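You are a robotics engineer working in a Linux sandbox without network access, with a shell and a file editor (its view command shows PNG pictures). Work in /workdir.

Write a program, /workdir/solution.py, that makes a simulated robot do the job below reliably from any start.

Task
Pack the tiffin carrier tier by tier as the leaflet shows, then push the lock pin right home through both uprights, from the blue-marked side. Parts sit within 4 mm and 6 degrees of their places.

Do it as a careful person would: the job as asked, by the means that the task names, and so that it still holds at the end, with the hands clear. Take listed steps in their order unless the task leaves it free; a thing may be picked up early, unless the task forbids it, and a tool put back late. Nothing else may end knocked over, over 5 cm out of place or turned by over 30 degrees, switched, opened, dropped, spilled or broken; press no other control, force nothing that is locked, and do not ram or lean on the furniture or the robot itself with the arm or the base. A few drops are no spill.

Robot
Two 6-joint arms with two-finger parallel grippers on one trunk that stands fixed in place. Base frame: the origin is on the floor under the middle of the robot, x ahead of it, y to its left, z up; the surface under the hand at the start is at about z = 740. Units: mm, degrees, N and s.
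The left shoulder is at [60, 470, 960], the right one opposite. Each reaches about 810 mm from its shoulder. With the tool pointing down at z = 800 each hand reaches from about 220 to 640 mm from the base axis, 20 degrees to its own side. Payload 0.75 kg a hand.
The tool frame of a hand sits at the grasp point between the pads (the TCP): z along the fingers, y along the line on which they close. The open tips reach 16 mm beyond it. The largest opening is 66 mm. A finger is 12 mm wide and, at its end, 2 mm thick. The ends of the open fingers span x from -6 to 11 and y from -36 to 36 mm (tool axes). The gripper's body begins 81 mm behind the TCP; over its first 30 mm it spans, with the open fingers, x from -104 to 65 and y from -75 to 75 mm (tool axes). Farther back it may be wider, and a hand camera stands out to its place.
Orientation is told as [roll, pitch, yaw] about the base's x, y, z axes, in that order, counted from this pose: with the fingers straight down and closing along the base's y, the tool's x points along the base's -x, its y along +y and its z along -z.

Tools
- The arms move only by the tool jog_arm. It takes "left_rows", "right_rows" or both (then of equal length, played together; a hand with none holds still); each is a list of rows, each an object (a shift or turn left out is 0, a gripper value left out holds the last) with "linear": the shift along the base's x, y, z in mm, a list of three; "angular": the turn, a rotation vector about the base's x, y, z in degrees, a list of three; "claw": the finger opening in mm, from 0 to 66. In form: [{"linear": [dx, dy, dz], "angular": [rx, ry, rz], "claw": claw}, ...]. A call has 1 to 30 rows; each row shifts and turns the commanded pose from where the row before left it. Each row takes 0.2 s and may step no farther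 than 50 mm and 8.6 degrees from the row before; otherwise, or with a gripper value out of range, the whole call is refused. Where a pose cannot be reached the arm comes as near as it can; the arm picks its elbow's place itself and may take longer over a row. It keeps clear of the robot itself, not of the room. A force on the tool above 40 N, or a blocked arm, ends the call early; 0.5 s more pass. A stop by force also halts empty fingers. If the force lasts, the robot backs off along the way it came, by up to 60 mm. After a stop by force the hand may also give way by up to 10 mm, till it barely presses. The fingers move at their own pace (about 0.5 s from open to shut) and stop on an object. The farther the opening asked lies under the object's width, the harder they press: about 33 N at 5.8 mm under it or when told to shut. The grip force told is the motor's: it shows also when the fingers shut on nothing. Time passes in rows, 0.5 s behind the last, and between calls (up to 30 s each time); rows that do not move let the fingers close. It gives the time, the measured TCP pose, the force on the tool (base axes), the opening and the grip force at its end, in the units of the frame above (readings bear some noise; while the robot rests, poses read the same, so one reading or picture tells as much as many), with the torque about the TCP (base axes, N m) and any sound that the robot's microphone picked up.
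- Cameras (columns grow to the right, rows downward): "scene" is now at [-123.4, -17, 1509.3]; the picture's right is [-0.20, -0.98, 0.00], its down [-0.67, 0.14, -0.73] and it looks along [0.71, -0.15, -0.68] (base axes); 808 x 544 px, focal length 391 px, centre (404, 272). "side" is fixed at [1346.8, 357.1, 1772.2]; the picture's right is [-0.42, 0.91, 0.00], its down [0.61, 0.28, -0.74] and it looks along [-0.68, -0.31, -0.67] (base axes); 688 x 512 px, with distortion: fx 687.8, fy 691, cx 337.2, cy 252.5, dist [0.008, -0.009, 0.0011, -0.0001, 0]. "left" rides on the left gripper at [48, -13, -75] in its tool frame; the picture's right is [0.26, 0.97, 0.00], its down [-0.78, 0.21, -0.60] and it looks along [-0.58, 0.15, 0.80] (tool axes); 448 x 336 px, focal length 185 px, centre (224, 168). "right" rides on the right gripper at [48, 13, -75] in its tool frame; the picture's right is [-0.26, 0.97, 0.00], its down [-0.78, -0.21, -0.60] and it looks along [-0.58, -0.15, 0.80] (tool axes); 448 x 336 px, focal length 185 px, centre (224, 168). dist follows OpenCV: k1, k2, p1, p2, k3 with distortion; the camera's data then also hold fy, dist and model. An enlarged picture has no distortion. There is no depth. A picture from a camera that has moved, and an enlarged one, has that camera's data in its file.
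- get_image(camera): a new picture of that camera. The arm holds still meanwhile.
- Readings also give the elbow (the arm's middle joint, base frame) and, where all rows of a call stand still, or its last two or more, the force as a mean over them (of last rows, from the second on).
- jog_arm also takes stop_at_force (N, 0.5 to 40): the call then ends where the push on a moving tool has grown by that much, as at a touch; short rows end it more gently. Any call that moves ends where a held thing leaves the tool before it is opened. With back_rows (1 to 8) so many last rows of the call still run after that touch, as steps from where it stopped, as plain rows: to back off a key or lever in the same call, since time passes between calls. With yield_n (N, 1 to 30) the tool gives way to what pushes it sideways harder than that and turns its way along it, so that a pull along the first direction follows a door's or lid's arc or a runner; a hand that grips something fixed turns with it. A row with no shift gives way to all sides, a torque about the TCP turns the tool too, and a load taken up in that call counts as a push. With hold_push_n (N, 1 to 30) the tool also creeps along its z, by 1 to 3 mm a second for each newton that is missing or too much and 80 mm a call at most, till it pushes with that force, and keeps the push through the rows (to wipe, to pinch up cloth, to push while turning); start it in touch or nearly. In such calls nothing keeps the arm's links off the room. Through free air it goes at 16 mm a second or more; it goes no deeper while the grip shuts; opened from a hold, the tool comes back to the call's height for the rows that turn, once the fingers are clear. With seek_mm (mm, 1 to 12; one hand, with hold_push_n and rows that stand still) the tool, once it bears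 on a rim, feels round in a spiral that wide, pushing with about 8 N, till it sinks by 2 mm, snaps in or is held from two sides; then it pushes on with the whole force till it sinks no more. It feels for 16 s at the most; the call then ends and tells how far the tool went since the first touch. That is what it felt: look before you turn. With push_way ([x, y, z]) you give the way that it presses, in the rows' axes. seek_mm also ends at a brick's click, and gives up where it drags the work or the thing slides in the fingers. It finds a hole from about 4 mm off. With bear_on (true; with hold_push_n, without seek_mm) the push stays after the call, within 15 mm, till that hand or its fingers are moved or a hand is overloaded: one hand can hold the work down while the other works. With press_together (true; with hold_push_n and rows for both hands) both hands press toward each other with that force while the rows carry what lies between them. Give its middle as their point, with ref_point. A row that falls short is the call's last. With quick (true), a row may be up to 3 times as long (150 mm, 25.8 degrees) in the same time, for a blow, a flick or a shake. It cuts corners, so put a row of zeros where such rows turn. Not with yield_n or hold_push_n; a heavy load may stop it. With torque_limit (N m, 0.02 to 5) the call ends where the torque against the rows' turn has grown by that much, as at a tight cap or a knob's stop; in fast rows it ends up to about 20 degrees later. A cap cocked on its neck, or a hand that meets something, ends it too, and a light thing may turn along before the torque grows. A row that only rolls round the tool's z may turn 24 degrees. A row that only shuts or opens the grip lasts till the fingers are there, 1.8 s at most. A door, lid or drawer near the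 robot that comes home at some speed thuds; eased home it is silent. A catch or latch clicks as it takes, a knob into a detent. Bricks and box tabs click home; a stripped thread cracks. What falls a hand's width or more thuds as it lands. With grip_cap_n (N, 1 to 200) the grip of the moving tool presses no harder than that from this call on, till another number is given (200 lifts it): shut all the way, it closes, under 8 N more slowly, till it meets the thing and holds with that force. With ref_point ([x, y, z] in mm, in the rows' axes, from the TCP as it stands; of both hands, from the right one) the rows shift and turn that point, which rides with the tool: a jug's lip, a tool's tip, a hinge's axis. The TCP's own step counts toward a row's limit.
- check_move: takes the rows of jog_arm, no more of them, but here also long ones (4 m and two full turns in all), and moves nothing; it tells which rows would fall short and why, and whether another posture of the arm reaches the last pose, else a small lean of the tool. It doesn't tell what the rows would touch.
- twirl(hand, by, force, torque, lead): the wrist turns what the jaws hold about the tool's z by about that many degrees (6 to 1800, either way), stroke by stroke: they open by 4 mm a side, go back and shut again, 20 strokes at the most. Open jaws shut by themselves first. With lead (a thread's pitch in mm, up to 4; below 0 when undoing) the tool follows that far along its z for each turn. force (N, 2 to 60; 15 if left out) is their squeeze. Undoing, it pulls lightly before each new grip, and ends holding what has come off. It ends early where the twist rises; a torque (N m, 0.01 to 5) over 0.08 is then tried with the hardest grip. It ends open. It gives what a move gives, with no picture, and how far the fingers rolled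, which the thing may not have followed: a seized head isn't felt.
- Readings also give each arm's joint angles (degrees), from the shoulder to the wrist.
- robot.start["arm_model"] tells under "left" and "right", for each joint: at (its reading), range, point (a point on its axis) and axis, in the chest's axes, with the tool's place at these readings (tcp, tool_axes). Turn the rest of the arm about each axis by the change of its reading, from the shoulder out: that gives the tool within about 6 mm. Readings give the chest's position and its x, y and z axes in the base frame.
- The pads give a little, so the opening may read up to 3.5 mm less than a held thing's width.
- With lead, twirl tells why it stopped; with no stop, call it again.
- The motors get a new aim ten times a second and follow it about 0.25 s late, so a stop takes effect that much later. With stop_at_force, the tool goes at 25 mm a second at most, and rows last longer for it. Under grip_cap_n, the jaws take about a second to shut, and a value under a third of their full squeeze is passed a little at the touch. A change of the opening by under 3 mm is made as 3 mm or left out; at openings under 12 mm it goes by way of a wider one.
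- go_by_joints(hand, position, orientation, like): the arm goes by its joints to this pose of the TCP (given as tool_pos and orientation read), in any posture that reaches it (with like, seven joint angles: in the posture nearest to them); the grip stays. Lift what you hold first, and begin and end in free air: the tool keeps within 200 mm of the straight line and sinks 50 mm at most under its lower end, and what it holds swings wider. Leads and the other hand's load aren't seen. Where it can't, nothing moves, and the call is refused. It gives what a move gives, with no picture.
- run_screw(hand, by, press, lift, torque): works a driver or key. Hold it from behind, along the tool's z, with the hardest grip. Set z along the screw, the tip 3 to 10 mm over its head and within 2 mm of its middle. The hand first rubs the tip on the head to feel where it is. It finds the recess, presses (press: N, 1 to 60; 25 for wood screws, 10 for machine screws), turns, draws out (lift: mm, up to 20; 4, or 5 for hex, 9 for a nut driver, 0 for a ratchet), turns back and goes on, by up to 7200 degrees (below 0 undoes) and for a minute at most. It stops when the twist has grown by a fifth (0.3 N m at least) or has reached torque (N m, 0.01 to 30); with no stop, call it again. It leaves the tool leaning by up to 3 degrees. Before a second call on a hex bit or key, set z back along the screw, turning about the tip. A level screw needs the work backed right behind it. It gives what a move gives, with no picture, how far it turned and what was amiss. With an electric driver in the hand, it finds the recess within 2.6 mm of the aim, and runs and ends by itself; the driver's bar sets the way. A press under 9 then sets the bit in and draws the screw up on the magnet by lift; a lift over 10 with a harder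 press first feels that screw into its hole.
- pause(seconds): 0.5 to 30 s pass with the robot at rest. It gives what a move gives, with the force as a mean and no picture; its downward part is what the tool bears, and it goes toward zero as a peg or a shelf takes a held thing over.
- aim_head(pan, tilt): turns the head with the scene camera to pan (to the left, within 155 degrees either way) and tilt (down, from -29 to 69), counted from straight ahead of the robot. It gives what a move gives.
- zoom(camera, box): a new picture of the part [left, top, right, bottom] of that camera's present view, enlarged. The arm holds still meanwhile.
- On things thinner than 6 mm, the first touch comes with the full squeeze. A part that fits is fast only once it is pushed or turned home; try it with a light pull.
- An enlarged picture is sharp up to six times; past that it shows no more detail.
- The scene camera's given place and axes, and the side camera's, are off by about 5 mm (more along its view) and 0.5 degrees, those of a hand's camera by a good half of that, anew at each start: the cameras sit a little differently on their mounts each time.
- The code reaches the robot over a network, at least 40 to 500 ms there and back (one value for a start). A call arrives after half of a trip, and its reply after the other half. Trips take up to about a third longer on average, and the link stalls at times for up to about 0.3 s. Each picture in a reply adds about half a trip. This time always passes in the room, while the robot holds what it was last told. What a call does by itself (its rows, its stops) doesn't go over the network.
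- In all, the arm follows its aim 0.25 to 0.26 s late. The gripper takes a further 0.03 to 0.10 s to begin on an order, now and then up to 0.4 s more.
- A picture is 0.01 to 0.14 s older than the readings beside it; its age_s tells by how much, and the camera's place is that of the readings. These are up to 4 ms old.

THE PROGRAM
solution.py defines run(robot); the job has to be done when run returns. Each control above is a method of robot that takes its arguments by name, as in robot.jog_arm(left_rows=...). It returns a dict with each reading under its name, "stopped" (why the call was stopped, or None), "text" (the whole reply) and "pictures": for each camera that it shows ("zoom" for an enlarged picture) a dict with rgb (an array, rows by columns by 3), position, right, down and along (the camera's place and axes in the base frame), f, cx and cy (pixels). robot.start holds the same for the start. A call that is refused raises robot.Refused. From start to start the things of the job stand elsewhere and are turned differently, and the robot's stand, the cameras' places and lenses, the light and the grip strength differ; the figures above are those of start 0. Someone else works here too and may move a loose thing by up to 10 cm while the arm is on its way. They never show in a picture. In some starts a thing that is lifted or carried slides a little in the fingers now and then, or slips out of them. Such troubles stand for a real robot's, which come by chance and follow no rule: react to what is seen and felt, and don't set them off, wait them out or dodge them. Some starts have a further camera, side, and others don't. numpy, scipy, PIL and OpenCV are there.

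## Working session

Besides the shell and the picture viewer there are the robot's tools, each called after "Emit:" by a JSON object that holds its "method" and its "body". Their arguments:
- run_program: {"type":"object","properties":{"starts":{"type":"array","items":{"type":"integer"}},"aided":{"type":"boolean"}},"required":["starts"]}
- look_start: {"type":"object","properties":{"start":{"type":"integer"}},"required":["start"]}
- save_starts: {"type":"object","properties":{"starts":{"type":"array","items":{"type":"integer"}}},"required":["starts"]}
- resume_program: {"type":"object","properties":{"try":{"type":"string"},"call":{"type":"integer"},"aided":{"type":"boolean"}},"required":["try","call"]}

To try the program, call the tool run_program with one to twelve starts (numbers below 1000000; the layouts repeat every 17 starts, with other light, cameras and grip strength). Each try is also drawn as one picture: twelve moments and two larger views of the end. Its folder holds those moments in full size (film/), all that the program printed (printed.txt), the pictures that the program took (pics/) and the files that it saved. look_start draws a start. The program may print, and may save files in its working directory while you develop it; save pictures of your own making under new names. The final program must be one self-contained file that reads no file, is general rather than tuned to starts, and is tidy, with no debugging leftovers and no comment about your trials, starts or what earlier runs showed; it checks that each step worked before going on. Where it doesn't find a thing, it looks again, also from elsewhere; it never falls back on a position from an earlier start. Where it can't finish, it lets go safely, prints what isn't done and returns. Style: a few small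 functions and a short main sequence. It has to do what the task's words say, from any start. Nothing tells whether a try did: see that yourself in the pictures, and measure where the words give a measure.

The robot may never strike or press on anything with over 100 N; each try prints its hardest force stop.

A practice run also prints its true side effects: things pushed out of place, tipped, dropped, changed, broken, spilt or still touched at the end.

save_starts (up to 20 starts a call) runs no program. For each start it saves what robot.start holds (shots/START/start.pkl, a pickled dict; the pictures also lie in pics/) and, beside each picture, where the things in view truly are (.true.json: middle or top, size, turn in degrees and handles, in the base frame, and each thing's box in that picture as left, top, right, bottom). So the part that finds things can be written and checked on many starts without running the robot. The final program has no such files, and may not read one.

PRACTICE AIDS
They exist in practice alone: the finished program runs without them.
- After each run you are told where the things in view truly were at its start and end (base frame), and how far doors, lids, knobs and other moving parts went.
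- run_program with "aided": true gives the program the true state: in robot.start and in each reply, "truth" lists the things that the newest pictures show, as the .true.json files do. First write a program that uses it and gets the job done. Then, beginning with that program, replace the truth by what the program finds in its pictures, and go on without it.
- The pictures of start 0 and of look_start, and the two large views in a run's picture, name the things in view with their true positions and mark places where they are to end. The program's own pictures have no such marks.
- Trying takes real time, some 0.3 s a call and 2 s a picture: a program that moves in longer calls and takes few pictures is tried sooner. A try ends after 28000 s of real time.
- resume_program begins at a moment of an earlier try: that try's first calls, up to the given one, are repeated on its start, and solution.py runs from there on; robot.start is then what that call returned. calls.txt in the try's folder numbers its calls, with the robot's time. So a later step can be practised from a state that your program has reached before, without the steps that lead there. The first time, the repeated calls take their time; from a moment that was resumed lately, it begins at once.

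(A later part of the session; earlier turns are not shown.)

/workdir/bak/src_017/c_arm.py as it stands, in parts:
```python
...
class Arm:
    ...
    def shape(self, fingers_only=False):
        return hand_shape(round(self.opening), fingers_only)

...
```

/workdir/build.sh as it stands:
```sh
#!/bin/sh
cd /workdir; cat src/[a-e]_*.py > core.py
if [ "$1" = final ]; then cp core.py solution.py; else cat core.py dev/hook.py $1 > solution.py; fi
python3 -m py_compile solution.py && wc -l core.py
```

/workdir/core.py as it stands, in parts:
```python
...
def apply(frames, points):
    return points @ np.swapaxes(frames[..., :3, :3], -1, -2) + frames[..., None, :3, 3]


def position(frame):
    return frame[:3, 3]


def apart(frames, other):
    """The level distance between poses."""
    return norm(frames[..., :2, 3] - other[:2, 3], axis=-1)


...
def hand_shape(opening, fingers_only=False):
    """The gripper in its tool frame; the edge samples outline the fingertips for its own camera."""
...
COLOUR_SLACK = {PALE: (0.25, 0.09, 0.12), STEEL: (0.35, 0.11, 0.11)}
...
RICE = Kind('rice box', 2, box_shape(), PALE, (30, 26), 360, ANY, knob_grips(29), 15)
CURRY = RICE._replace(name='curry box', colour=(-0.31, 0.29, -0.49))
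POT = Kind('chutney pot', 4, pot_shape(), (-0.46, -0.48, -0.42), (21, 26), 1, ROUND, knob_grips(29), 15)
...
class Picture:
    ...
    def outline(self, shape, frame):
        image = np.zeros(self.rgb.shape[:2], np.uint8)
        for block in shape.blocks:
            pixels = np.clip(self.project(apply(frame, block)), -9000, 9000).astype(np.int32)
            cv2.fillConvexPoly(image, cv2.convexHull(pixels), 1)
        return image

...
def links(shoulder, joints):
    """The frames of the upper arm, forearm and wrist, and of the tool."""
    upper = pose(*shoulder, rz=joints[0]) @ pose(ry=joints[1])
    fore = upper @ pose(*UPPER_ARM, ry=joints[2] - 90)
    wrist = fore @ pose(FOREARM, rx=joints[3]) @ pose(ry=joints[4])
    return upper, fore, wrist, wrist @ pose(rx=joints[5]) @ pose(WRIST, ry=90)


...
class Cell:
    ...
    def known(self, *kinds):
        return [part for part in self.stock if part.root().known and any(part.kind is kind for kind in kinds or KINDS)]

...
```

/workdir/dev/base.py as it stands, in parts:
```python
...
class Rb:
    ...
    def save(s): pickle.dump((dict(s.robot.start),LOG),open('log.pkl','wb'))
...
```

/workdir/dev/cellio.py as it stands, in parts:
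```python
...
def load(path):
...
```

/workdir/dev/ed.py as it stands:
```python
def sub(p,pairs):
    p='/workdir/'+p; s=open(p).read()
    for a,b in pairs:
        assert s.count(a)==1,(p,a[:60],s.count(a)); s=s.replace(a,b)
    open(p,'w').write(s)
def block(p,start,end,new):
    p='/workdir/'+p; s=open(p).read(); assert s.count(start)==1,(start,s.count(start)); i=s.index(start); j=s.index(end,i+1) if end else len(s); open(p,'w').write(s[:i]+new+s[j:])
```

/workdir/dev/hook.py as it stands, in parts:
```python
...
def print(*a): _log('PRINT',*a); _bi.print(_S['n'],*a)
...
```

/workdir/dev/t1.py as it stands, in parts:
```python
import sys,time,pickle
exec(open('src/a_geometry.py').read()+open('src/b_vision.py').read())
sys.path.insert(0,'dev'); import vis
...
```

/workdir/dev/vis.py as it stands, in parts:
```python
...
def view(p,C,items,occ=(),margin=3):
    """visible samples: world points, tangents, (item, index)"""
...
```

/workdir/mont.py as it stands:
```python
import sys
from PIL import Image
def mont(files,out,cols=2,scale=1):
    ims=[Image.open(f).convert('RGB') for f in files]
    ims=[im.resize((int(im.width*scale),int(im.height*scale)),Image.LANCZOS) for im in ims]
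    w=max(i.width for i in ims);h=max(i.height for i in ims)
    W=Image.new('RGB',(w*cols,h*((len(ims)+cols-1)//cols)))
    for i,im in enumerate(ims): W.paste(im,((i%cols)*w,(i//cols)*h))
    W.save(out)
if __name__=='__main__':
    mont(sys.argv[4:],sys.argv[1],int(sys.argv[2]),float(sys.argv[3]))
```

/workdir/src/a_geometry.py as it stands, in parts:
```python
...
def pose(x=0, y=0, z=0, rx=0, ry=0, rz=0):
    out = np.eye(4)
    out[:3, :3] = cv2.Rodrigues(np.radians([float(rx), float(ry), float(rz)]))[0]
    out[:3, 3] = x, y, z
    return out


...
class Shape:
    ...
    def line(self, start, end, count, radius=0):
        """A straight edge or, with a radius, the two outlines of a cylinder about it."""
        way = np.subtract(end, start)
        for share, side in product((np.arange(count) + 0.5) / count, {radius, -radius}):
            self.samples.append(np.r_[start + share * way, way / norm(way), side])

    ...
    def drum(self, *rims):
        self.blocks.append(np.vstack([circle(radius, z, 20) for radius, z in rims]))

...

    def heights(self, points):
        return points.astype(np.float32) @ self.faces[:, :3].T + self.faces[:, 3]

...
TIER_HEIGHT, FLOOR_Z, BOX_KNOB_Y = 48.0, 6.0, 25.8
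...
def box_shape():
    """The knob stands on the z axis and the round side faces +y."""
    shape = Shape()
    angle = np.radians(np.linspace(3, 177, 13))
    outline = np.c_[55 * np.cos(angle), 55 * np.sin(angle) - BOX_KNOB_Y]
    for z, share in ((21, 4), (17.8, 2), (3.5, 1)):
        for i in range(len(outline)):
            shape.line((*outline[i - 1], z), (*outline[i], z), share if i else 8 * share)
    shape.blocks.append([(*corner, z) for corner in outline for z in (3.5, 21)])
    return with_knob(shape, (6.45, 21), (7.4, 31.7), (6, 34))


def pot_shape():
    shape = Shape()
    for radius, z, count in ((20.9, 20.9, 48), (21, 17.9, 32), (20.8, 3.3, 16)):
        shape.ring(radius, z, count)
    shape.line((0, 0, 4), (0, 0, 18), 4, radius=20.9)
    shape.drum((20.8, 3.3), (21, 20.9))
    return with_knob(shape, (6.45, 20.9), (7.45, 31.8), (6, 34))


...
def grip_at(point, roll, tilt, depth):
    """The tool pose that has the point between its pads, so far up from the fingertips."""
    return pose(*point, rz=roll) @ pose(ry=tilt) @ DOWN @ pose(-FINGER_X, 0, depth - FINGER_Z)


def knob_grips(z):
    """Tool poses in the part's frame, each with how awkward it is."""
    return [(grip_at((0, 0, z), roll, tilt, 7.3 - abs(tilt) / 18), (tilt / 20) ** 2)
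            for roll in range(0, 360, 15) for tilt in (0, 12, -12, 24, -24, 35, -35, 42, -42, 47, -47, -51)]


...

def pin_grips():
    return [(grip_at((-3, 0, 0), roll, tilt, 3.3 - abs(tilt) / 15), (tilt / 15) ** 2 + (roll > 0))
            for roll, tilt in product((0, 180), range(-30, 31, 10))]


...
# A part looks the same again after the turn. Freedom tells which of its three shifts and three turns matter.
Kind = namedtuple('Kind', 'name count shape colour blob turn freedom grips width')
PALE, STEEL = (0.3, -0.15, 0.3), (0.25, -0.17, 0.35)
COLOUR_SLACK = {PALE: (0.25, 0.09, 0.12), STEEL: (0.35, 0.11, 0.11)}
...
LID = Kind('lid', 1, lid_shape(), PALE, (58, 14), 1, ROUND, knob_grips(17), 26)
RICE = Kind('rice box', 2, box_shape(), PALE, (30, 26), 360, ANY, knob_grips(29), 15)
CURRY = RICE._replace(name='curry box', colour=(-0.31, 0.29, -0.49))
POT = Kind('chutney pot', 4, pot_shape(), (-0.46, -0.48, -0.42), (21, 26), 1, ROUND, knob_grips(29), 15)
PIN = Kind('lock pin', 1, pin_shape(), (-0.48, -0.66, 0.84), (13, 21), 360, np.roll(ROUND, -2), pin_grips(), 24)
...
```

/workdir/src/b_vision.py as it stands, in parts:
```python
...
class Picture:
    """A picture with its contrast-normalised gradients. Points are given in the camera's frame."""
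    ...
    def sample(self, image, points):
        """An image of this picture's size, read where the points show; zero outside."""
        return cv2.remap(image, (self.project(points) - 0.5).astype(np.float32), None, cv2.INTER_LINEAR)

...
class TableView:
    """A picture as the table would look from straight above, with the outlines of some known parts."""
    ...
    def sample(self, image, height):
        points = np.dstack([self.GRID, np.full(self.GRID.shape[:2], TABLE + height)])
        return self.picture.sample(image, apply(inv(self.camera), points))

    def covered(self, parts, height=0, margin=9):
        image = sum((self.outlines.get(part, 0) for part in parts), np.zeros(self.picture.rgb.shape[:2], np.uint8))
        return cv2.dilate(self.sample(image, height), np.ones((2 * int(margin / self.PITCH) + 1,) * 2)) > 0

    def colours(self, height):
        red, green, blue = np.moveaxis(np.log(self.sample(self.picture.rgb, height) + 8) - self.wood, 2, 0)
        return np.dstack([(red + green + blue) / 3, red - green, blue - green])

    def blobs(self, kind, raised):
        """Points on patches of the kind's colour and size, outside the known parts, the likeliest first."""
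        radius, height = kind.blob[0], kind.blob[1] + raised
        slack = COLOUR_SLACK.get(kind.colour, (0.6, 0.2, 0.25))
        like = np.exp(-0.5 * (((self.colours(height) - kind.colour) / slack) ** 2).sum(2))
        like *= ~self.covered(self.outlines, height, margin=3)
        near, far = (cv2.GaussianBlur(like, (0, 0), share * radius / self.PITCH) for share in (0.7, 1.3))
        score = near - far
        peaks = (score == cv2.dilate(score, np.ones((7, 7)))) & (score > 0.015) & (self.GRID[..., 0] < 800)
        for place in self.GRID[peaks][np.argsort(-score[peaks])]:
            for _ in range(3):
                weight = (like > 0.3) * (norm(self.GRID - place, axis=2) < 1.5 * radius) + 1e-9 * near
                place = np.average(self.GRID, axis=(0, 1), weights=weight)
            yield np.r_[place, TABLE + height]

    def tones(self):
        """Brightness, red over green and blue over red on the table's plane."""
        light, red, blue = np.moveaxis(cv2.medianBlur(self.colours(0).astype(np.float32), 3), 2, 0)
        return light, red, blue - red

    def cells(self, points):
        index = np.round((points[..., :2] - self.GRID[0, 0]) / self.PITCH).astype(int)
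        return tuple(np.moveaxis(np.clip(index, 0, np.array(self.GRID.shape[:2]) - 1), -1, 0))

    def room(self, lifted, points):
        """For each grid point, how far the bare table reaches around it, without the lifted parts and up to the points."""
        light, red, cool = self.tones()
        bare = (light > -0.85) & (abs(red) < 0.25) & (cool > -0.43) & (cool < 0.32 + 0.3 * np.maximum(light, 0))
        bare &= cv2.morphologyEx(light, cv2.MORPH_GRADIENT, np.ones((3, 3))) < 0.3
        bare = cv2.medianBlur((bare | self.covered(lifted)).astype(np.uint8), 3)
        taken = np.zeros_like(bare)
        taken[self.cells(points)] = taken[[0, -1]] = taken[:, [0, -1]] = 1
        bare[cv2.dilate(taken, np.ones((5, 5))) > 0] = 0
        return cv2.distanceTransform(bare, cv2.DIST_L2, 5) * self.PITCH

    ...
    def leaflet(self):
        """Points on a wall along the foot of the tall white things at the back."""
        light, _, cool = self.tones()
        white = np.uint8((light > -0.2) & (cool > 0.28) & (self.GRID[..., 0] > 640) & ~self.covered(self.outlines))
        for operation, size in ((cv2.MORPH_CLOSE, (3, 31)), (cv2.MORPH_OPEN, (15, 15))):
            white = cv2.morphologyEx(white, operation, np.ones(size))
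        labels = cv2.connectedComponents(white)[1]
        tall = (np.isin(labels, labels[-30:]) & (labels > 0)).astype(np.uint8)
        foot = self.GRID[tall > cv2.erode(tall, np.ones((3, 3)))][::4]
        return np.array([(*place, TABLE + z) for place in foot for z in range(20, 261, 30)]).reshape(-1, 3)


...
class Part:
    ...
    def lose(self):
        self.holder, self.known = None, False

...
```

Emit:
{"method": "run_program", "body": {"starts": [0,1,3,8], "aided": true}}

```text
start 0: the program ran to its end; ended at 234 s after 82 calls; force stops 0; side effects: none; picture: runs/024_start0/film.png
truly, at the start (base frame, mm): tiffin frame middle [528.0, -103.0, 829.0], turned -121.0 degrees; green tier middle [397.0, 118.0, 773.0], turned 47.0 degrees; rice box middle [398.0, -572.0, 757.0], turned -169.0 degrees; rice box middle [584.0, -439.0, 766.0], turned -90.0 degrees; yellow tier middle [392.0, 264.0, 773.0], turned -43.0 degrees; chutney pot middle [352.0, -58.0, 757.0], turned 2.0 degrees; chutney pot middle [429.0, -345.0, 766.0], turned 83.0 degrees; chutney pot middle [427.0, -406.0, 766.0], turned -90.0 degrees; chutney pot middle [354.0, -163.0, 757.0], turned -118.0 degrees; red tier middle [538.0, 269.0, 773.0], turned 47.0 degrees; curry box middle [548.0, -328.0, 766.0], turned 169.0 degrees; curry box middle [504.0, -439.0, 766.0], turned -90.0 degrees; tiffin lid middle [609.0, 77.0, 762.0], turned -172.0 degrees; lock pin middle [363.0, -372.0, 761.0], turned 93.0 degrees; pot board middle [475.0, -370.0, 750.0], turned -90.0 degrees; tier board middle [468.0, 194.0, 744.0], turned -88.0 degrees
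truly, at the end (base frame, mm): tiffin frame middle [528.0, -103.0, 829.0], turned -121.0 degrees; green tier middle [397.0, 118.0, 773.0], turned 47.0 degrees; rice box middle [398.0, -572.0, 757.0], turned -169.0 degrees; rice box middle [584.0, -439.0, 766.0], turned -90.0 degrees; yellow tier middle [392.0, 264.0, 773.0], turned -43.0 degrees; chutney pot middle [497.0, 410.0, 761.0], turned -156.0 degrees; chutney pot middle [429.0, -345.0, 766.0], turned 83.0 degrees; chutney pot middle [427.0, -406.0, 766.0], turned -90.0 degrees; chutney pot middle [481.0, 575.0, 761.0], turned 10.0 degrees; red tier middle [538.0, 269.0, 773.0], turned 47.0 degrees; curry box middle [497.0, -292.0, 766.0], turned 171.0 degrees; curry box middle [504.0, -439.0, 766.0], turned -90.0 degrees; tiffin lid middle [609.0, 77.0, 762.0], turned -172.0 degrees; lock pin middle [363.0, -372.0, 761.0], turned 89.0 degrees
21 topple rice box 150 120 None
21 failed AttributeError("'NoneType' object has no attribute 'arm'")
23 topple rice box 90 120 None
23 failed AttributeError("'NoneType' object has no attribute 'arm'")
25 topple chutney pot 90 3 7.047242986454519
44 topple chutney pot 145 120 None
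44 failed AttributeError("'NoneType' object has no attribute 'arm'")
46 topple curry box -150 120 None
46 failed AttributeError("'NoneType' object has no attribute 'arm'")
48 topple chutney pot 90 3 17.98179018626025
66 topple curry box -90 3 7.275454825233014
75 failed Trouble('the curry box is not under the hand')

start 1: the program ran to its end; ended at 75 s after 36 calls; force stops 0; side effects: none; picture: runs/024_start1/film.png
truly, at the start (base frame, mm): tiffin frame middle [535.0, 14.0, 829.0], turned -37.0 degrees; green tier middle [461.0, 228.0, 773.0], turned 48.0 degrees; rice box middle [667.0, -165.0, 766.0], turned 72.0 degrees; rice box middle [675.0, -396.0, 764.0], turned -34.0 degrees; yellow tier middle [455.0, 373.0, 773.0], turned -42.0 degrees; chutney pot middle [525.0, -484.0, 757.0], turned -173.0 degrees; chutney pot middle [477.0, -234.0, 766.0], turned -90.0 degrees; chutney pot middle [477.0, -306.0, 766.0], turned -90.0 degrees; chutney pot middle [677.0, -289.0, 763.0], turned 92.0 degrees; red tier middle [600.0, 380.0, 773.0], turned 48.0 degrees; curry box middle [554.0, -201.0, 766.0], turned -90.0 degrees; curry box middle [554.0, -339.0, 766.0], turned -90.0 degrees; tiffin lid middle [607.0, 234.0, 762.0], turned -87.0 degrees; lock pin middle [413.0, -272.0, 761.0], turned 91.0 degrees; tier board middle [531.0, 304.0, 744.0], turned -87.0 degrees; pot board middle [525.0, -270.0, 750.0], turned -90.0 degrees
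truly, at the end (base frame, mm): tiffin frame middle [535.0, 14.0, 829.0], turned -37.0 degrees; green tier middle [461.0, 228.0, 773.0], turned 48.0 degrees; rice box middle [667.0, -165.0, 766.0], turned 72.0 degrees; rice box middle [675.0, -396.0, 764.0], turned -34.0 degrees; yellow tier middle [455.0, 373.0, 773.0], turned -42.0 degrees; chutney pot middle [525.0, -484.0, 757.0], turned -173.0 degrees; chutney pot middle [477.0, -234.0, 766.0], turned -90.0 degrees; chutney pot middle [477.0, -306.0, 766.0], turned -90.0 degrees; chutney pot middle [677.0, -289.0, 763.0], turned 92.0 degrees; red tier middle [600.0, 380.0, 773.0], turned 48.0 degrees; curry box middle [554.0, -201.0, 766.0], turned -90.0 degrees; curry box middle [554.0, -339.0, 766.0], turned -90.0 degrees; tiffin lid middle [607.0, 234.0, 762.0], turned -87.0 degrees; lock pin middle [413.0, -272.0, 761.0], turned 91.0 degrees
21 topple rice box 150 120 None
21 failed AttributeError("'NoneType' object has no attribute 'arm'")
23 topple rice box 90 120 None
23 failed AttributeError("'NoneType' object has no attribute 'arm'")
25 topple chutney pot 90 120 None
25 failed AttributeError("'NoneType' object has no attribute 'arm'")
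27 topple chutney pot 145 120 None
27 failed AttributeError("'NoneType' object has no attribute 'arm'")
29 topple curry box -150 120 None
29 failed AttributeError("'NoneType' object has no attribute 'arm'")
31 topple chutney pot 90 120 None
31 failed AttributeError("'NoneType' object has no attribute 'arm'")
33 topple curry box -90 120 None
33 failed AttributeError("'NoneType' object has no attribute 'arm'")

start 3: the program ran to its end; ended at 277 s after 110 calls; force stops 0; side effects: none; picture: runs/024_start3/film.png
truly, at the start (base frame, mm): tiffin frame middle [490.0, -77.0, 829.0], turned 11.0 degrees; green tier middle [452.0, 177.0, 773.0], turned 47.0 degrees; rice box middle [634.0, -54.0, 757.0], turned 85.0 degrees; rice box middle [655.0, -413.0, 762.0], turned -174.0 degrees; yellow tier middle [446.0, 323.0, 773.0], turned -43.0 degrees; chutney pot middle [631.0, -324.0, 762.0], turned -22.0 degrees; chutney pot middle [427.0, -284.0, 766.0], turned -90.0 degrees; chutney pot middle [440.0, -344.0, 766.0], turned -2.0 degrees; chutney pot middle [665.0, -219.0, 757.0], turned 62.0 degrees; red tier middle [592.0, 329.0, 773.0], turned 47.0 degrees; curry box middle [504.0, -251.0, 766.0], turned -90.0 degrees; curry box middle [464.0, -516.0, 757.0], turned -28.0 degrees; tiffin lid middle [598.0, 182.0, 762.0], turned -88.0 degrees; lock pin middle [363.0, -322.0, 761.0], turned 91.0 degrees; tier board middle [522.0, 253.0, 744.0], turned -88.0 degrees; pot board middle [475.0, -320.0, 750.0], turned -90.0 degrees
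truly, at the end (base frame, mm): tiffin frame middle [490.0, -77.0, 829.0], turned 11.0 degrees; green tier middle [452.0, 177.0, 773.0], turned 47.0 degrees; rice box middle [634.0, -54.0, 757.0], turned 85.0 degrees; rice box middle [274.0, 146.0, 766.0], turned -92.0 degrees; yellow tier middle [446.0, 323.0, 773.0], turned -43.0 degrees; chutney pot middle [631.0, -324.0, 762.0], turned -22.0 degrees; chutney pot middle [314.0, -139.0, 757.0], turned -177.0 degrees; chutney pot middle [280.0, -78.0, 761.0], turned -156.0 degrees; chutney pot middle [665.0, -219.0, 757.0], turned 62.0 degrees; red tier middle [592.0, 329.0, 773.0], turned 47.0 degrees; curry box middle [504.0, -251.0, 766.0], turned -90.0 degrees; curry box middle [357.0, 129.0, 761.0], turned 107.0 degrees; tiffin lid middle [598.0, 182.0, 762.0], turned -88.0 degrees; lock pin middle [363.0, -322.0, 761.0], turned 90.0 degrees
25 topple rice box 150 120 None
25 failed AttributeError("'NoneType' object has no attribute 'arm'")
27 topple rice box 90 3 11.420572035236853
44 failed Trouble('the right arm was stopped: out of reach')
46 topple chutney pot 90 3 5.2214278252677415
62 failed Trouble('the right arm was stopped: out of reach')
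64 topple chutney pot 145 120 19.51685824828445
80 failed Trouble('the right arm was stopped: out of reach')
82 topple curry box -150 120 None
82 failed AttributeError("'NoneType' object has no attribute 'arm'")
84 topple chutney pot 90 120 None
84 failed AttributeError("'NoneType' object has no attribute 'arm'")
86 topple curry box -90 3 10.418902947049121
105 failed Trouble('the right arm was stopped: out of reach')

start 8: the program ran to its end; ended at 251 s after 114 calls; force stops 0; side effects: tiffin chutney0 on the floor; tiffin chutney1 is still touched; picture: runs/024_start8/film.png
truly, at the start (base frame, mm): tiffin frame middle [552.0, 30.0, 829.0], turned 98.0 degrees; green tier middle [393.0, 276.0, 773.0], turned 47.0 degrees; rice box middle [379.0, 32.0, 757.0], turned 50.0 degrees; rice box middle [608.0, -312.0, 766.0], turned -56.0 degrees; yellow tier middle [387.0, 422.0, 773.0], turned -43.0 degrees; chutney pot middle [298.0, -250.0, 757.0], turned -2.0 degrees; chutney pot middle [427.0, -184.0, 766.0], turned -90.0 degrees; chutney pot middle [465.0, -261.0, 766.0], turned -62.0 degrees; chutney pot middle [421.0, -418.0, 757.0], turned 4.0 degrees; red tier middle [533.0, 428.0, 773.0], turned 47.0 degrees; curry box middle [504.0, -151.0, 766.0], turned -90.0 degrees; curry box middle [532.0, -424.0, 757.0], turned 167.0 degrees; tiffin lid middle [539.0, 282.0, 762.0], turned -88.0 degrees; lock pin middle [363.0, -222.0, 761.0], turned 91.0 degrees; tier board middle [463.0, 352.0, 744.0], turned -88.0 degrees; pot board middle [475.0, -220.0, 750.0], turned -90.0 degrees
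truly, at the end (base frame, mm): tiffin frame middle [552.0, 30.0, 829.0], turned 98.0 degrees; green tier middle [393.0, 276.0, 773.0], turned 47.0 degrees; rice box middle [448.0, 632.0, 766.0], turned -146.0 degrees; rice box middle [608.0, -312.0, 766.0], turned -56.0 degrees; yellow tier middle [387.0, 422.0, 773.0], turned -43.0 degrees; chutney pot middle [279.0, 100.0, 17.0], turned 19.0 degrees; chutney pot middle [148.0, 83.0, 70.0], turned 17.0 degrees; chutney pot middle [465.0, -261.0, 766.0], turned -62.0 degrees; chutney pot middle [421.0, -418.0, 757.0], turned 4.0 degrees; red tier middle [533.0, 428.0, 773.0], turned 47.0 degrees; curry box middle [504.0, -151.0, 766.0], turned -90.0 degrees; curry box middle [358.0, 132.0, 766.0], turned -150.0 degrees; tiffin lid middle [539.0, 282.0, 762.0], turned -88.0 degrees; lock pin middle [363.0, -222.0, 761.0], turned 89.0 degrees
22 topple rice box 150 120 None
22 failed AttributeError("'NoneType' object has no attribute 'arm'")
24 topple rice box 90 3 7.489212221986088
42 topple chutney pot 90 3 9.873350321636831
58 failed Trouble('the right arm was stopped: out of reach')
60 topple chutney pot 145 120 None
60 failed AttributeError("'NoneType' object has no attribute 'arm'")
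62 topple curry box -150 120 None
62 failed AttributeError("'NoneType' object has no attribute 'arm'")
64 topple chutney pot 90 3 7.0963583442909535
82 failed Trouble('the right arm was stopped: out of reach')
84 topple curry box -90 3 8.636186790457236
```

```bash
cd /workdir && grep -h -B3 "TEXT" runs/024_start3/log.txt runs/024_start8/log.txt | grep -E "TEXT|move" | cut -c1-330; for s in 0 3 8; do ls runs/024_start$s/pics | grep png | tail -7 | tr '\n' ' '; echo; done
```

```text
 43  108 TEXT ["right hand out of reach, approached as far as the arm can: row 5 (row 5: the arm would meet the robot's body; short by 19.0 mm and 0.0 degrees)"]
 61  154 TEXT ["right hand out of reach, approached as far as the arm can: row 21 (row 21: the arm would meet the robot's body; short by 16.0 mm and 0.0 degrees)"]
 79  199 TEXT ["right hand out of reach, approached as far as the arm can: row 22 (row 22: the arm would meet the robot's body; short by 13.0 mm and 0.0 degrees)", 'the right wrist leant on something, up to 5 N']
 81  202 TEXT ['the right wrist leant on something, up to 6 N']
 82  204 TEXT ['the right wrist leant on something, up to 9 N', 'heard: thud']
 83  206 TEXT ['the right wrist leant on something, up to 8 N']
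 84  208 TEXT ['the right wrist leant on something, up to 7 N']
 85  210 TEXT ['the right wrist leant on something, up to 7 N']
 86  212 TEXT ['the right wrist leant on something, up to 7 N']
 87  220 TEXT ['the right wrist leant on something, up to 7 N']
104  259 TEXT ["right hand out of reach, approached as far as the arm can: row 7 (row 7: the arm would meet the robot's body; short by 18.0 mm and 0.0 degrees)"]
 57  140 TEXT ["right hand out of reach, approached as far as the arm can: row 29 (row 29: the arm would meet the robot's body; short by 11.0 mm and 0.0 degrees)"]
 60  145 TEXT ['heard: thud']
 81  186 TEXT ["right hand out of reach, approached as far as the arm can: row 2 (row 2: the arm would meet the robot's body; short by 11.0 mm and 1.0 degrees)"]
 84  191 TEXT ['heard: thud']
081_zoom.png 096_zoom.png 097_zoom.png 099_zoom.png 105_scene.png 106_zoom.png 107_zoom.png 
095_zoom.png 101_zoom.png 117_zoom.png 120_zoom.png 122_zoom.png 129_zoom.png 140_scene.png 
110_zoom.png 115_zoom.png 121_zoom.png 128_zoom.png 138_scene.png 139_zoom.png 140_zoom.png 
```

```bash
cd /workdir && python3 mont.py /tmp/v.png 3 0.62 runs/024_start0/pics/105_scene.png runs/024_start0/pics/106_zoom.png runs/024_start0/pics/107_zoom.png runs/024_start3/pics/140_scene.png runs/024_start8/pics/138_scene.png runs/024_start8/pics/139_zoom.png runs/024_start8/pics/140_zoom.png && echo ok
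```

```text
ok
```

View /tmp/v.png

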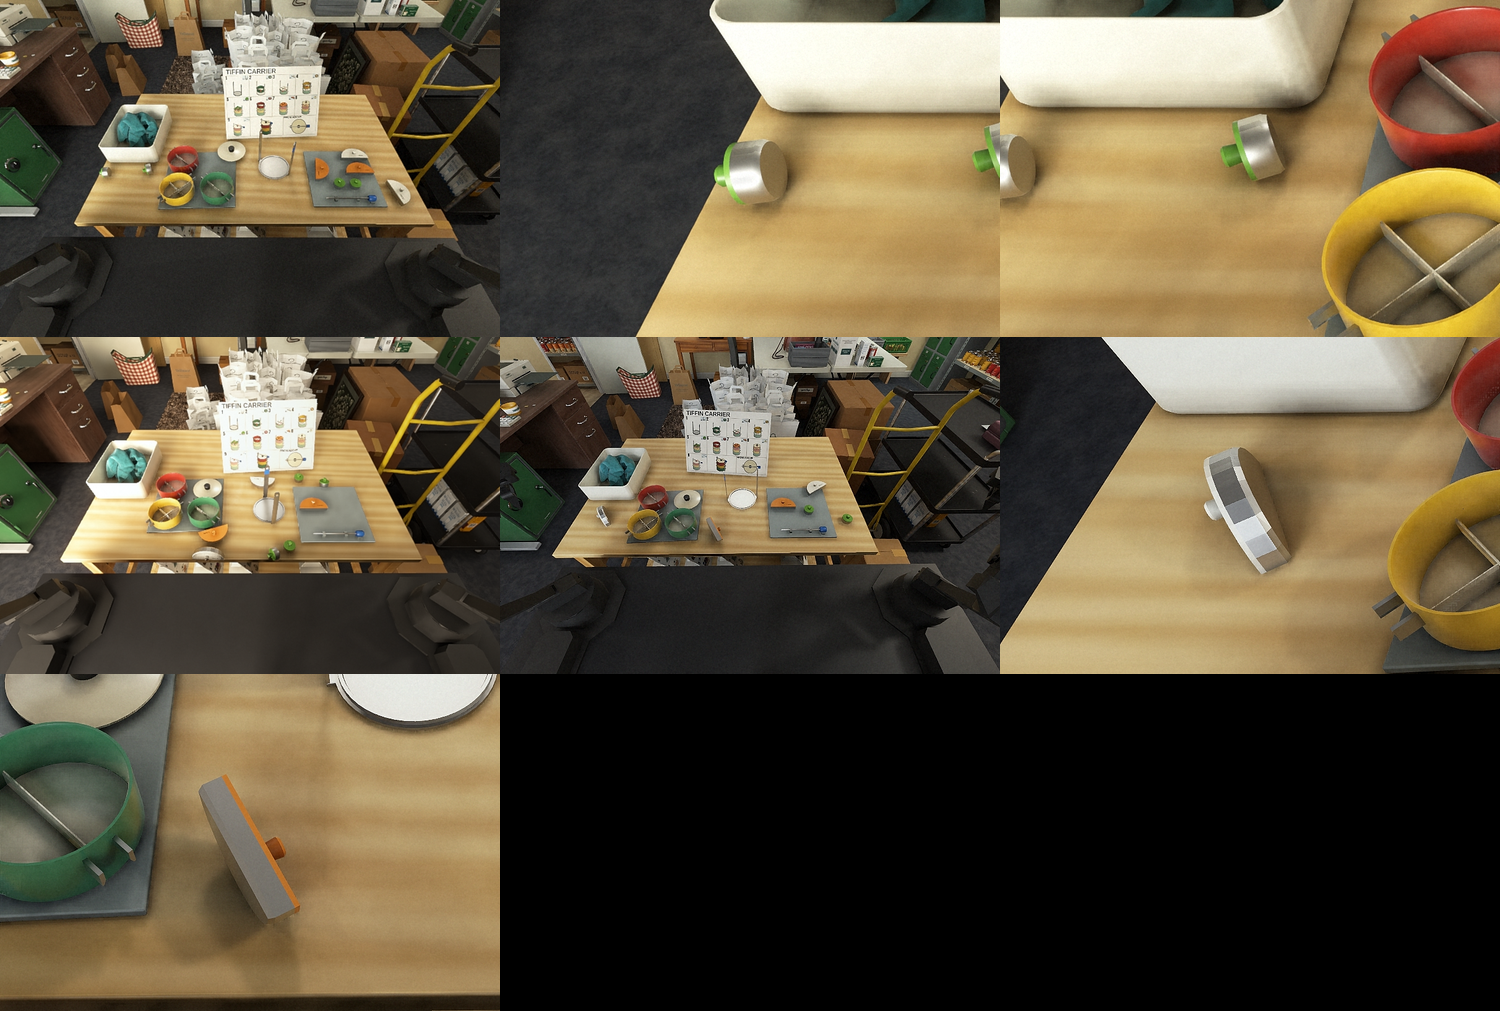

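```bash
cd /workdir && cat dev/rep.py dev/cellio.py | head -70; python3 - <<'E'
from PIL import Image
fs=[('runs/024_start0/pics/106_zoom.png',(320,180,500,360)),('runs/024_start0/pics/107_zoom.png',(330,150,500,320)),('runs/024_start8/pics/139_zoom.png',(280,160,520,400)),('runs/024_start8/pics/140_zoom.png',(270,150,530,410))]
o=Image.new('RGB',(1600,400))
for i,(f,b) in enumerate(fs): o.paste(Image.open('/workdir/'+f).crop(b).resize((400,400),Image.LANCZOS),(400*i,0))
o.save('/tmp/v.png')
E
```

```text
import sys,pickle,glob,json,os; sys.path.insert(0,'/workdir')
from core import *
import core
from PIL import Image
np.set_printoptions(precision=1,suppress=True,linewidth=200)
KN={k.name:k for k in KINDS}
def recs(run):
    R=pickle.load(open(run+'/rec.pkl','rb'))
    calls=[int(l.split()[0]) for l in open(run+'/calls.txt') if l.split()[-1] in('zoom','get_image')]
    files=[f for f in sorted(glob.glob(run+'/pics/*.png'),key=lambda f:int(os.path.basename(f).split('_')[0])) if not os.path.basename(f).startswith('000')]
    m=dict(zip(calls,files))
    for r in R:
        r['file']=m.get(r['pic']); r['kind']=next((k for k in KN if k in r['tag']),None)
    return R
def pic(r): return Picture(dict(rgb=np.array(Image.open(r['file']).convert('RGB')),f=r['f'],cx=r['c'][0],cy=r['c'][1]))
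def blockers(r): return [(forearm_shape() if n=='forearm' else KN[n].shape if isinstance(n,str) else hand_shape(*n),T) for n,T in r['blockers']]
import sys,pickle,json,glob; sys.path.insert(0,'/workdir')
from core import *
import core
np.set_printoptions(precision=1,suppress=True,linewidth=200)
class R: pass
def load(path):
    st=pickle.load(open(path,'rb'))
    r=R(); r.start=pickle.load(open('/workdir/shots/0/start.pkl','rb'))
    c=object.__new__(Cell); c.robot=r; c.belief=Belief(); c.arms=[Arm(h,r,c.belief) for h in('left','right')]
    for a,(j,o,b) in zip(c.arms,st['arms']):
        a.joints,a.opening=j,o
        for k,v in zip(a.keys(),b): c.belief[k][:]=v
    c.stock=[Part(k,c.belief) for k in KINDS for _ in range(k.count)]; c.frame=c.stock[0]; c.fences=st['fences']; c.stale=False
    for p,(k,T,h,m) in zip(c.stock,st['stock']):
        p.moves=m
        if k: p.set(T,1,None if h is None else c.arms[h=='right'] if isinstance(h,str) else c.stock[h])
    rgb,f,cen,cam,out=st['view']
    c.view=TableView(Picture(dict(rgb=rgb,f=f,cx=cen[0],cy=cen[1])),cam,[])
    c.view.outlines={c.stock[i]:np.unpackbits(o)[:rgb.shape[0]*rgb.shape[1]].reshape(rgb.shape[:2]) for i,o in out.items()}
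    return c
```

View /tmp/v.png

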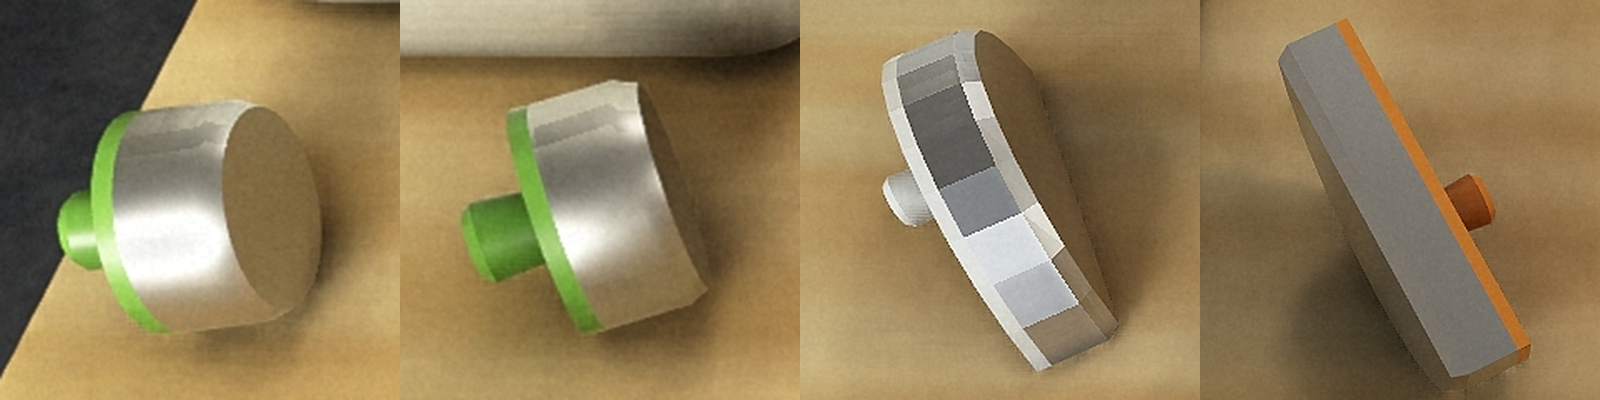

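```bash
cd /workdir && grep -A0 -E "TEXT|move right" runs/024_start3/log.txt | awk '$1>=40' | cut -c1-170 | head -24; grep -E "^ *(43|44|61|62|79|80) " runs/024_start3/calls.txt; ls runs/024_start3/pics | grep -E "right.json" | head -3; cat > /tmp/t.py <<'E'
import sys,pickle; sys.path.insert(0,'/workdir')
from core import *
np.set_printoptions(precision=0,suppress=True,linewidth=200)
import glob
# least x of the hand and wrist over all recorded successful moves
rows=[]
for d in glob.glob('/workdir/runs/02[1-4]_*'):
    for s in pickle.load(open(d+'/servo.pkl','rb')):
        sh=np.array([60,470 if s['hand']=='left' else -470,960.])
        for j in list(s['path'][::4])+[s['j1']]:
            _,fore,wr,tool=links(sh,j); c=apply(tool,hand_shape(30).corners); i=c[:,0].argmin()
            rows.append((*c[i],*position(wr),*position(tool)))
rows=np.array(rows)
for lo,hi in((800,900),(900,950),(950,1000),(1000,1050),(1050,1100),(1100,1400)):
    r=rows[(rows[:,2]>lo)&(rows[:,2]<=hi)&(abs(rows[:,1])<350)]
    print(lo,hi,len(r),r[r[:,0].argmin()] if len(r) else '')
E
python3 /tmp/t.py
```

```text
 43  108 TEXT ["right hand out of reach, approached as far as the arm can: row 5 (row 5: the arm would meet the robot's body; short by 19.0 mm and 0.0 degrees)"]
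 48  127  move right 50 to [ 437.6 -315.7  837.9] miss [ -4.2  -1.5 -15.6] [-0.1  0.7  0.3] q [ 37.  35.  89. -32.  82. -42.] F [1.1, 0.5, 3.1] o 39.8
 51  131  move right 3 to [ 440.3 -324.7  809.7] miss [-1.4  0.1 -6.5] [ 0.2  0.4 -0.4] q [ 36.  38.  90. -34.  78. -41.] F [0.2, 0.9, 2.9] o 30.9
 52  132  move right 1 to [ 440.8 -324.7  811.7] miss [-0.9  0.1 -4.5] [ 0.1  0.2 -0.1] q [ 35.  38.  90. -34.  79. -41.] F [-1.1, -0.2, -5.0] o 30.9
 53  133  move right 1 to [ 442.1 -324.6  814.2] miss [ 0.3  0.2 -2. ] [ 0.1  0.2 -0.1] q [ 35.  38.  89. -34.  79. -42.] F [-1.5, -0.7, -4.2] o 30.9
 55  136  move right 5 to [ 443.2 -335.   782.8] miss [ 1.4  0.2 -0.1] [0.2 0.3 0.6] q [ 34.  41.  91. -35.  75. -39.] F [-2.4, 1.4, 6.3] o 30.9
 58  141  move right 5 to [ 442.8 -337.   805.7] miss [-1.1 -1.2 -2. ] [ 0.  -0.1 -0.1] q [ 34.  38.  91. -35.  77. -41.] F [8.5, 5.9, -5.6] o 13.3
 61  154 TEXT ["right hand out of reach, approached as far as the arm can: row 21 (row 21: the arm would meet the robot's body; short by 16.0 mm and 0.0 degrees)"]
 66  172  move right 46 to [ 438.8 -245.4  836.9] miss [ -0.9  -0.6 -12.5] [-0.3  0.1  0.9] q [ 42.  56.  54. -29. 112. -31.] F [-11.3, -9.7, 2.3] o 40.5
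 69  176  move right 4 to [ 436.3 -260.2  810.8] miss [ 0.4  0.  -1.7] [ 0.1 -0.2  0.6] q [ 41.  56.  60. -30. 107. -30.] F [8.7, 8.8, -1.8] o 31.3
 71  179  move right 5 to [ 433.  -274.9  780.2] miss [ 1.  -1.3 -0.5] [-0.   0.4  0.1] q [ 40.  57.  64. -30. 102. -29.] F [1.9, 1.5, 7.8] o 31.3
 73  181  move right 1 to [ 430.6 -271.1  780.4] miss [-1.2  2.5 -0.4] [ 0.4  0.1 -0.2] q [ 41.  57.  65. -30. 101. -29.] F [10.8, 8.7, -1.6] o 31.3
 74  182  move right 1 to [ 432.7 -274.1  780.3] miss [ 0.9 -0.6 -0.5] [ 0.  -0.2  0.1] q [ 40.  57.  65. -30. 101. -29.] F [10.3, 8.9, -2.7] o 31.3
 76  186  move right 5 to [ 430.3 -275.2  800.6] miss [-2.  -1.3 -4.9] [-0.  -0.  -0.4] q [ 40.  54.  66. -30. 103. -30.] F [10.6, 9.5, -6.6] o 13.3
 79  199 TEXT ["right hand out of reach, approached as far as the arm can: row 22 (row 22: the arm would meet the robot's body; short by 13.0 mm and 0.0 degrees)", 'the r
 81  202 TEXT ['the right wrist leant on something, up to 6 N']
 82  204 TEXT ['the right wrist leant on something, up to 9 N', 'heard: thud']
 83  206 TEXT ['the right wrist leant on something, up to 8 N']
 84  208 TEXT ['the right wrist leant on something, up to 7 N']
 85  210 TEXT ['the right wrist leant on something, up to 7 N']
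 86  212 TEXT ['the right wrist leant on something, up to 7 N']
 87  220 TEXT ['the right wrist leant on something, up to 7 N']
 88  225  move right 50 to [ 442.6 -540.3  845.7] miss [-2.1  0.4 -7.4] [-0.6 -0.  -0.4] q [-26.  20. 114.  41.  56.  61.] F [2.6, -1.0, 4.0] o 40.5
 91  229  move right 5 to [ 454.4 -531.7  807.5] miss [ 0.5  1.8 -2.8] [-0.2  0.2 -0.4] q [-24.  27. 113.  45.  52.  57.] F [-7.7, 2.9, 3.0] o 31.3
43 108.5 s jog_arm
44 109.8 s pause
61 153.5 s jog_arm
62 154.8 s pause
79 199.3 s jog_arm
80 200.5 s pause
000_right.json
800 900 1932 [ 50. -38. 900. 107. -13. 881. 282. -98. 928.]
900 950 3059 [ 44.  99. 944. 102.  73. 959. 271. 119. 864.]
950 1000 3802 [ 50. 116. 972. 101.  78. 959. 259. 142. 854.]
1000 1050 5159 [  50.  116. 1049.  101.   78. 1036.  259.  140.  931.]
1050 1100 3461 [ 116.   70. 1093.  212.   64. 1176.  256.   57.  982.]
1100 1400 2545 [  68.  113. 1104.  119.   74. 1096.  279.  124.  988.]
```

```bash
cd /workdir && cp -r src bak/src_023 && python3 - <<'E'
import sys; sys.path.insert(0,'dev')
from ed import *
sub('src/a_geometry.py',[
("""    for z, share in ((21, 4), (17.8, 2), (3.5, 1)):
        for i in range(len(outline)):
            shape.line((*outline[i - 1], z), (*outline[i], z), share if i else 8 * share)
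    shape.blocks.append([(*corner, z) for corner in outline for z in (3.5, 21)])
""","""    foot = outline * (0.963, 0.925) + (0, 0.2)
    for corners, z, share in ((outline, 21, 4), (outline, 17.8, 2), (outline, 3.5, 1), (foot, 0, 2)):
        for i in range(len(corners)):
            shape.line((*corners[i - 1], z), (*corners[i], z), share if i else 8 * share)
    for corner in outline[[0, -1]]:
        shape.line((*corner, 4), (*corner, 18), 3)
    shape.blocks.append([(*corner, z) for corners, z in ((outline, 21), (outline, 3.5), (foot, 0)) for corner in corners])
"""),
("""((20.9, 20.9, 48), (21, 17.9, 32), (20.8, 3.3, 16)):""","""((20.9, 20.9, 48), (21, 17.9, 32), (20.8, 3.3, 12), (19, 0, 28)):"""),
("""    shape.line((0, 0, 4), (0, 0, 18), 4, radius=20.9)
    shape.drum((20.8, 3.3), (21, 20.9))""","""    shape.line((0, 0, 4), (0, 0, 18), 6, radius=20.9)
    shape.drum((19, 0), (20.8, 3.3), (21, 20.9))"""),
("""    def heights(self, points):""","""    def resting(self, angle):
        \"\"\"The pose in which the shape lies on the origin when tipped so far about x.\"\"\"
        _, y, z = apply(pose(rx=angle), self.corners).T
        return pose(0, -(y.min() + y.max()) / 2, -z.min(), rx=angle)

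    def heights(self, points):"""),
("""def pin_grips():""","""def pot_body_grips():
    return [(grip_at((0, 0, 11), roll + aside, tilt, 7), abs(aside) / 15)
            for roll, aside, tilt in product((90, -90), (0, 15, -15), range(-165, 181, 15))]


def box_body_grips():
    \"\"\"Across lid and bottom, from the round side or the straight one.\"\"\"
    edges = [pose(0, -BOX_KNOB_Y, 10.5, rz=angle) @ pose(y=46, rx=-90) for angle in (0, 25, -25)]
    edges += [pose(x, 11 - BOX_KNOB_Y, 10.5, rx=90) for x in (20, -20)]
    return [(edge @ pose(rx=askew) @ grip_at((0, 0, 0), roll, tilt, 7), (tilt / 20) ** 2 + abs(askew) / 5)
            for edge, askew, roll, tilt in product(edges, (0, 12, -12), (0, 180), (0, 20, -20))]


def pin_grips():"""),
("""Kind = namedtuple('Kind', 'name count shape colour blob turn freedom grips width')
""","""# A small part that has fallen over is taken by its body; its rests are the angles that it may lie at.
Kind = namedtuple('Kind', 'name count shape colour blob turn freedom grips width body', defaults=[None])
Body = namedtuple('Body', 'rests grips width')
"""),
("""ANY, knob_grips(29), 15)""","""ANY, knob_grips(29), 15,
            Body((90, -90, 145, -150), box_body_grips(), 21))"""),
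("""ROUND, knob_grips(29), 15)""","""ROUND, knob_grips(29), 15,
           Body((90, 140, 180), pot_body_grips(), 42))"""),
])
E
./build.sh; cat > /tmp/t.py <<'E'
import sys,pickle,json,glob; sys.path.insert(0,'/workdir/dev')
from cellio import *
from PIL import Image
def loadpic(f):
    d=json.load(open(f[:-4]+'.json')); d['rgb']=np.array(Image.open(f).convert('RGB')); return d
print(json.load(open('/workdir/runs/024_start0/pics/105_scene.json')))
E
python3 /tmp/t.py; ls runs/023_start35/*.pkl runs/019_start10/*.pkl runs/024_start[038]/*.pkl | tr '\n' ' '
```

```text
1646 core.py
{'position': [-127.7, -0.1, 1499.5], 'right': [-0.0014, -1.0, 0.0], 'down': [-0.7652, 0.0011, -0.6438], 'along': [0.6438, -0.0009, -0.7652], 'f': 390.6, 'cx': 404.0, 'cy': 272.0, 'age_s': 0.035}
runs/019_start10/cell0023.pkl runs/019_start10/cell0066.pkl runs/019_start10/cell0108.pkl runs/019_start10/cell0150.pkl runs/019_start10/cell0244.pkl runs/019_start10/cell0281.pkl runs/019_start10/cell0315.pkl runs/019_start10/cell0340.pkl runs/019_start10/cell0366.pkl runs/019_start10/cell0392.pkl runs/019_start10/cell0409.pkl runs/019_start10/cell0426.pkl runs/019_start10/cell0443.pkl runs/019_start10/cell0460.pkl runs/019_start10/cell0485.pkl runs/019_start10/rec.pkl runs/019_start10/servo.pkl runs/023_start35/cell0021.pkl runs/023_start35/cell0044.pkl runs/023_start35/cell0086.pkl runs/023_start35/cell0167.pkl runs/023_start35/cell0203.pkl runs/023_start35/cell0215.pkl runs/023_start35/cell0245.pkl runs/023_start35/cell0415.pkl runs/023_start35/cell0427.pkl runs/023_start35/cell0439.pkl runs/023_start35/rec.pkl runs/023_start35/servo.pkl runs/024_start0/cell0021.pkl runs/024_start0/rec.pkl runs/024_start0/servo.pkl runs/024_start3/cell0025.pkl runs/024_start3/rec.pkl runs/024_start3/servo.pkl runs/024_start8/cell0022.pkl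 runs/024_start8/rec.pkl runs/024_start8/servo.pkl 
```

```bash
cd /workdir && python3 - <<'E'
import sys; sys.path.insert(0,'dev')
from ed import *
sub('src/b_vision.py',[
('''    def blobs(self, kind, raised):
        """Points on patches of the kind's colour and size, outside the known parts, the likeliest first."""
        radius, height = kind.blob[0], kind.blob[1] + raised
        slack = COLOUR_SLACK.get(kind.colour, (0.6, 0.2, 0.25))
        like = np.exp(-0.5 * (((self.colours(height) - kind.colour) / slack) ** 2).sum(2))
        like *= ~self.covered(self.outlines, height, margin=3)
''','''    def coloured(self, kind, raised):
        """Points on patches of the kind's colour."""
        height, slack = kind.blob[1] + raised, COLOUR_SLACK.get(kind.colour, (0.6, 0.2, 0.25))
        like = np.exp(-0.5 * (((self.colours(height) - kind.colour) / slack) ** 2).sum(2))
        return self.blobs(like, kind.blob[0], height)

    def strange(self, kind):
        """Points on patches of any colour that stand out from a bare table all round."""
        radius, bare = kind.blob[0], self.bare(kind.blob[1]).astype(float)
        return self.blobs((1 - bare) * cv2.GaussianBlur(bare, (0, 0), 2.5 * radius / self.PITCH) ** 2, *kind.blob)

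    def blobs(self, like, radius, height):
        """The middles of patches of about that radius outside the known parts, the likeliest first."""
        like = like * ~self.covered(self.outlines, height, margin=3)
'''),
('''    def tones(self):
        """Brightness, red over green and blue over red on the table's plane."""
        light, red, blue = np.moveaxis(cv2.medianBlur(self.colours(0).astype(np.float32), 3), 2, 0)
        return light, red, blue - red
''','''    def tones(self, height):
        """Brightness, red over green and blue over red."""
        light, red, blue = np.moveaxis(cv2.medianBlur(self.colours(height).astype(np.float32), 3), 2, 0)
        return light, red, blue - red

    def bare(self, height):
        """Where nothing but plain wood or board shows."""
        light, red, cool = self.tones(height)
        bare = (light > -0.85) & (abs(red) < 0.25) & (cool > -0.43) & (cool < 0.32 + 0.3 * np.maximum(light, 0))
        return bare & (cv2.morphologyEx(light, cv2.MORPH_GRADIENT, np.ones((3, 3))) < 0.3)
'''),
('''        light, red, cool = self.tones()
        bare = (light > -0.85) & (abs(red) < 0.25) & (cool > -0.43) & (cool < 0.32 + 0.3 * np.maximum(light, 0))
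        bare &= cv2.morphologyEx(light, cv2.MORPH_GRADIENT, np.ones((3, 3))) < 0.3
        bare = cv2.medianBlur((bare | self.covered(lifted)).astype(np.uint8), 3)
''','''        bare = cv2.medianBlur((self.bare(0) | self.covered(lifted)).astype(np.uint8), 3)
'''),
("light, _, cool = self.tones()","light, _, cool = self.tones(0)"),
])
E
./build.sh; cat > dev/strange.py <<'E'
import sys,pickle,json,glob; sys.path.insert(0,'/workdir/dev')
from cellio import *
from PIL import Image
def loadpic(f):
    d=json.load(open(f[:-4]+'.json')); d['rgb']=np.array(Image.open(f).convert('RGB')); return d
cases=[('023_start35/cell0439',None,[],[(POT,692,-362)]),
('019_start10/cell0315',None,[(RICE,0,400)],[(RICE,None,None)]),
('024_start0/cell0021','105_scene',[(POT,352,-58),(POT,354,-163),(CURRY,548,-328)],[(POT,497,410),(POT,481,575)]),
('024_start3/cell0025','140_scene',[(RICE,655,-413),(POT,427,-284),(POT,440,-344),(CURRY,464,-516)],[(RICE,274,146),(POT,280,-78),(CURRY,357,129)]),
('024_start8/cell0022','138_scene',[(RICE,379,32),(POT,298,-250),(POT,427,-184),(CURRY,532,-424)],[(RICE,448,632),(CURRY,358,132)])]
ims=[]
for f,p,gone,want in cases:
    c=load('/workdir/runs/'+f+'.pkl')
    for k,x,y in gone:
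        part=min([q for q in c.known(k) if not q.holder],key=lambda q:apart(q.pose(),pose(x,y)));
        if want[0][1] is None: want=[(k,*position(part.pose())[:2])]
        part.lose()
    pic=Picture(loadpic('/workdir/runs/'+f.split('/')[0]+'/pics/'+p+'.png')) if p else c.view.picture
    v=TableView(pic,c.view.camera,c.known())
    for k,x,y in want:
        sp=[s for s,_ in zip(v.strange(k),range(25))]
        d=[norm(s[:2]-(x,y)) for s in sp]; i=int(np.argmin(d))
        cs=[norm(s[:2]-(x,y)) for s,_ in zip(v.coloured(k,0),range(25))]
        print(f,k.name,'rank',i,'d %.0f'%d[i],'| colour',(int(np.argmin(cs)),int(min(cs))) if cs else None)
    im=np.clip(v.sample(pic.rgb,20),0,255).astype(np.uint8); im[~v.bare(20)]//=2
    for i,s in enumerate(sp[:10]):
        r,q=v.cells(s); cv2.putText(im,str(i),(int(q),int(r)),0,.45,(255,0,255),1)
    ims.append(im)
ims.append(ims[0]*0)
Image.fromarray(np.vstack([np.hstack(ims[:3]),np.hstack(ims[3:])])).save('/tmp/v.png')
E
python3 dev/strange.py
```

```text
1657 core.py
023_start35/cell0439 chutney pot rank 0 d 23 | colour (0, 368)
019_start10/cell0315 rice box rank 0 d 17 | colour (0, 15)
024_start0/cell0021 chutney pot rank 12 d 4 | colour (0, 18)
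024_start0/cell0021 chutney pot rank 15 d 34 | colour (2, 16)
024_start3/cell0025 rice box rank 3 d 108 | colour (4, 5)
024_start3/cell0025 chutney pot rank 2 d 8 | colour (1, 8)
024_start3/cell0025 curry box rank 3 d 38 | colour (0, 3)
024_start8/cell0022 rice box rank 0 d 22 | colour (6, 27)
024_start8/cell0022 curry box rank 1 d 11 | colour (9, 6)
```

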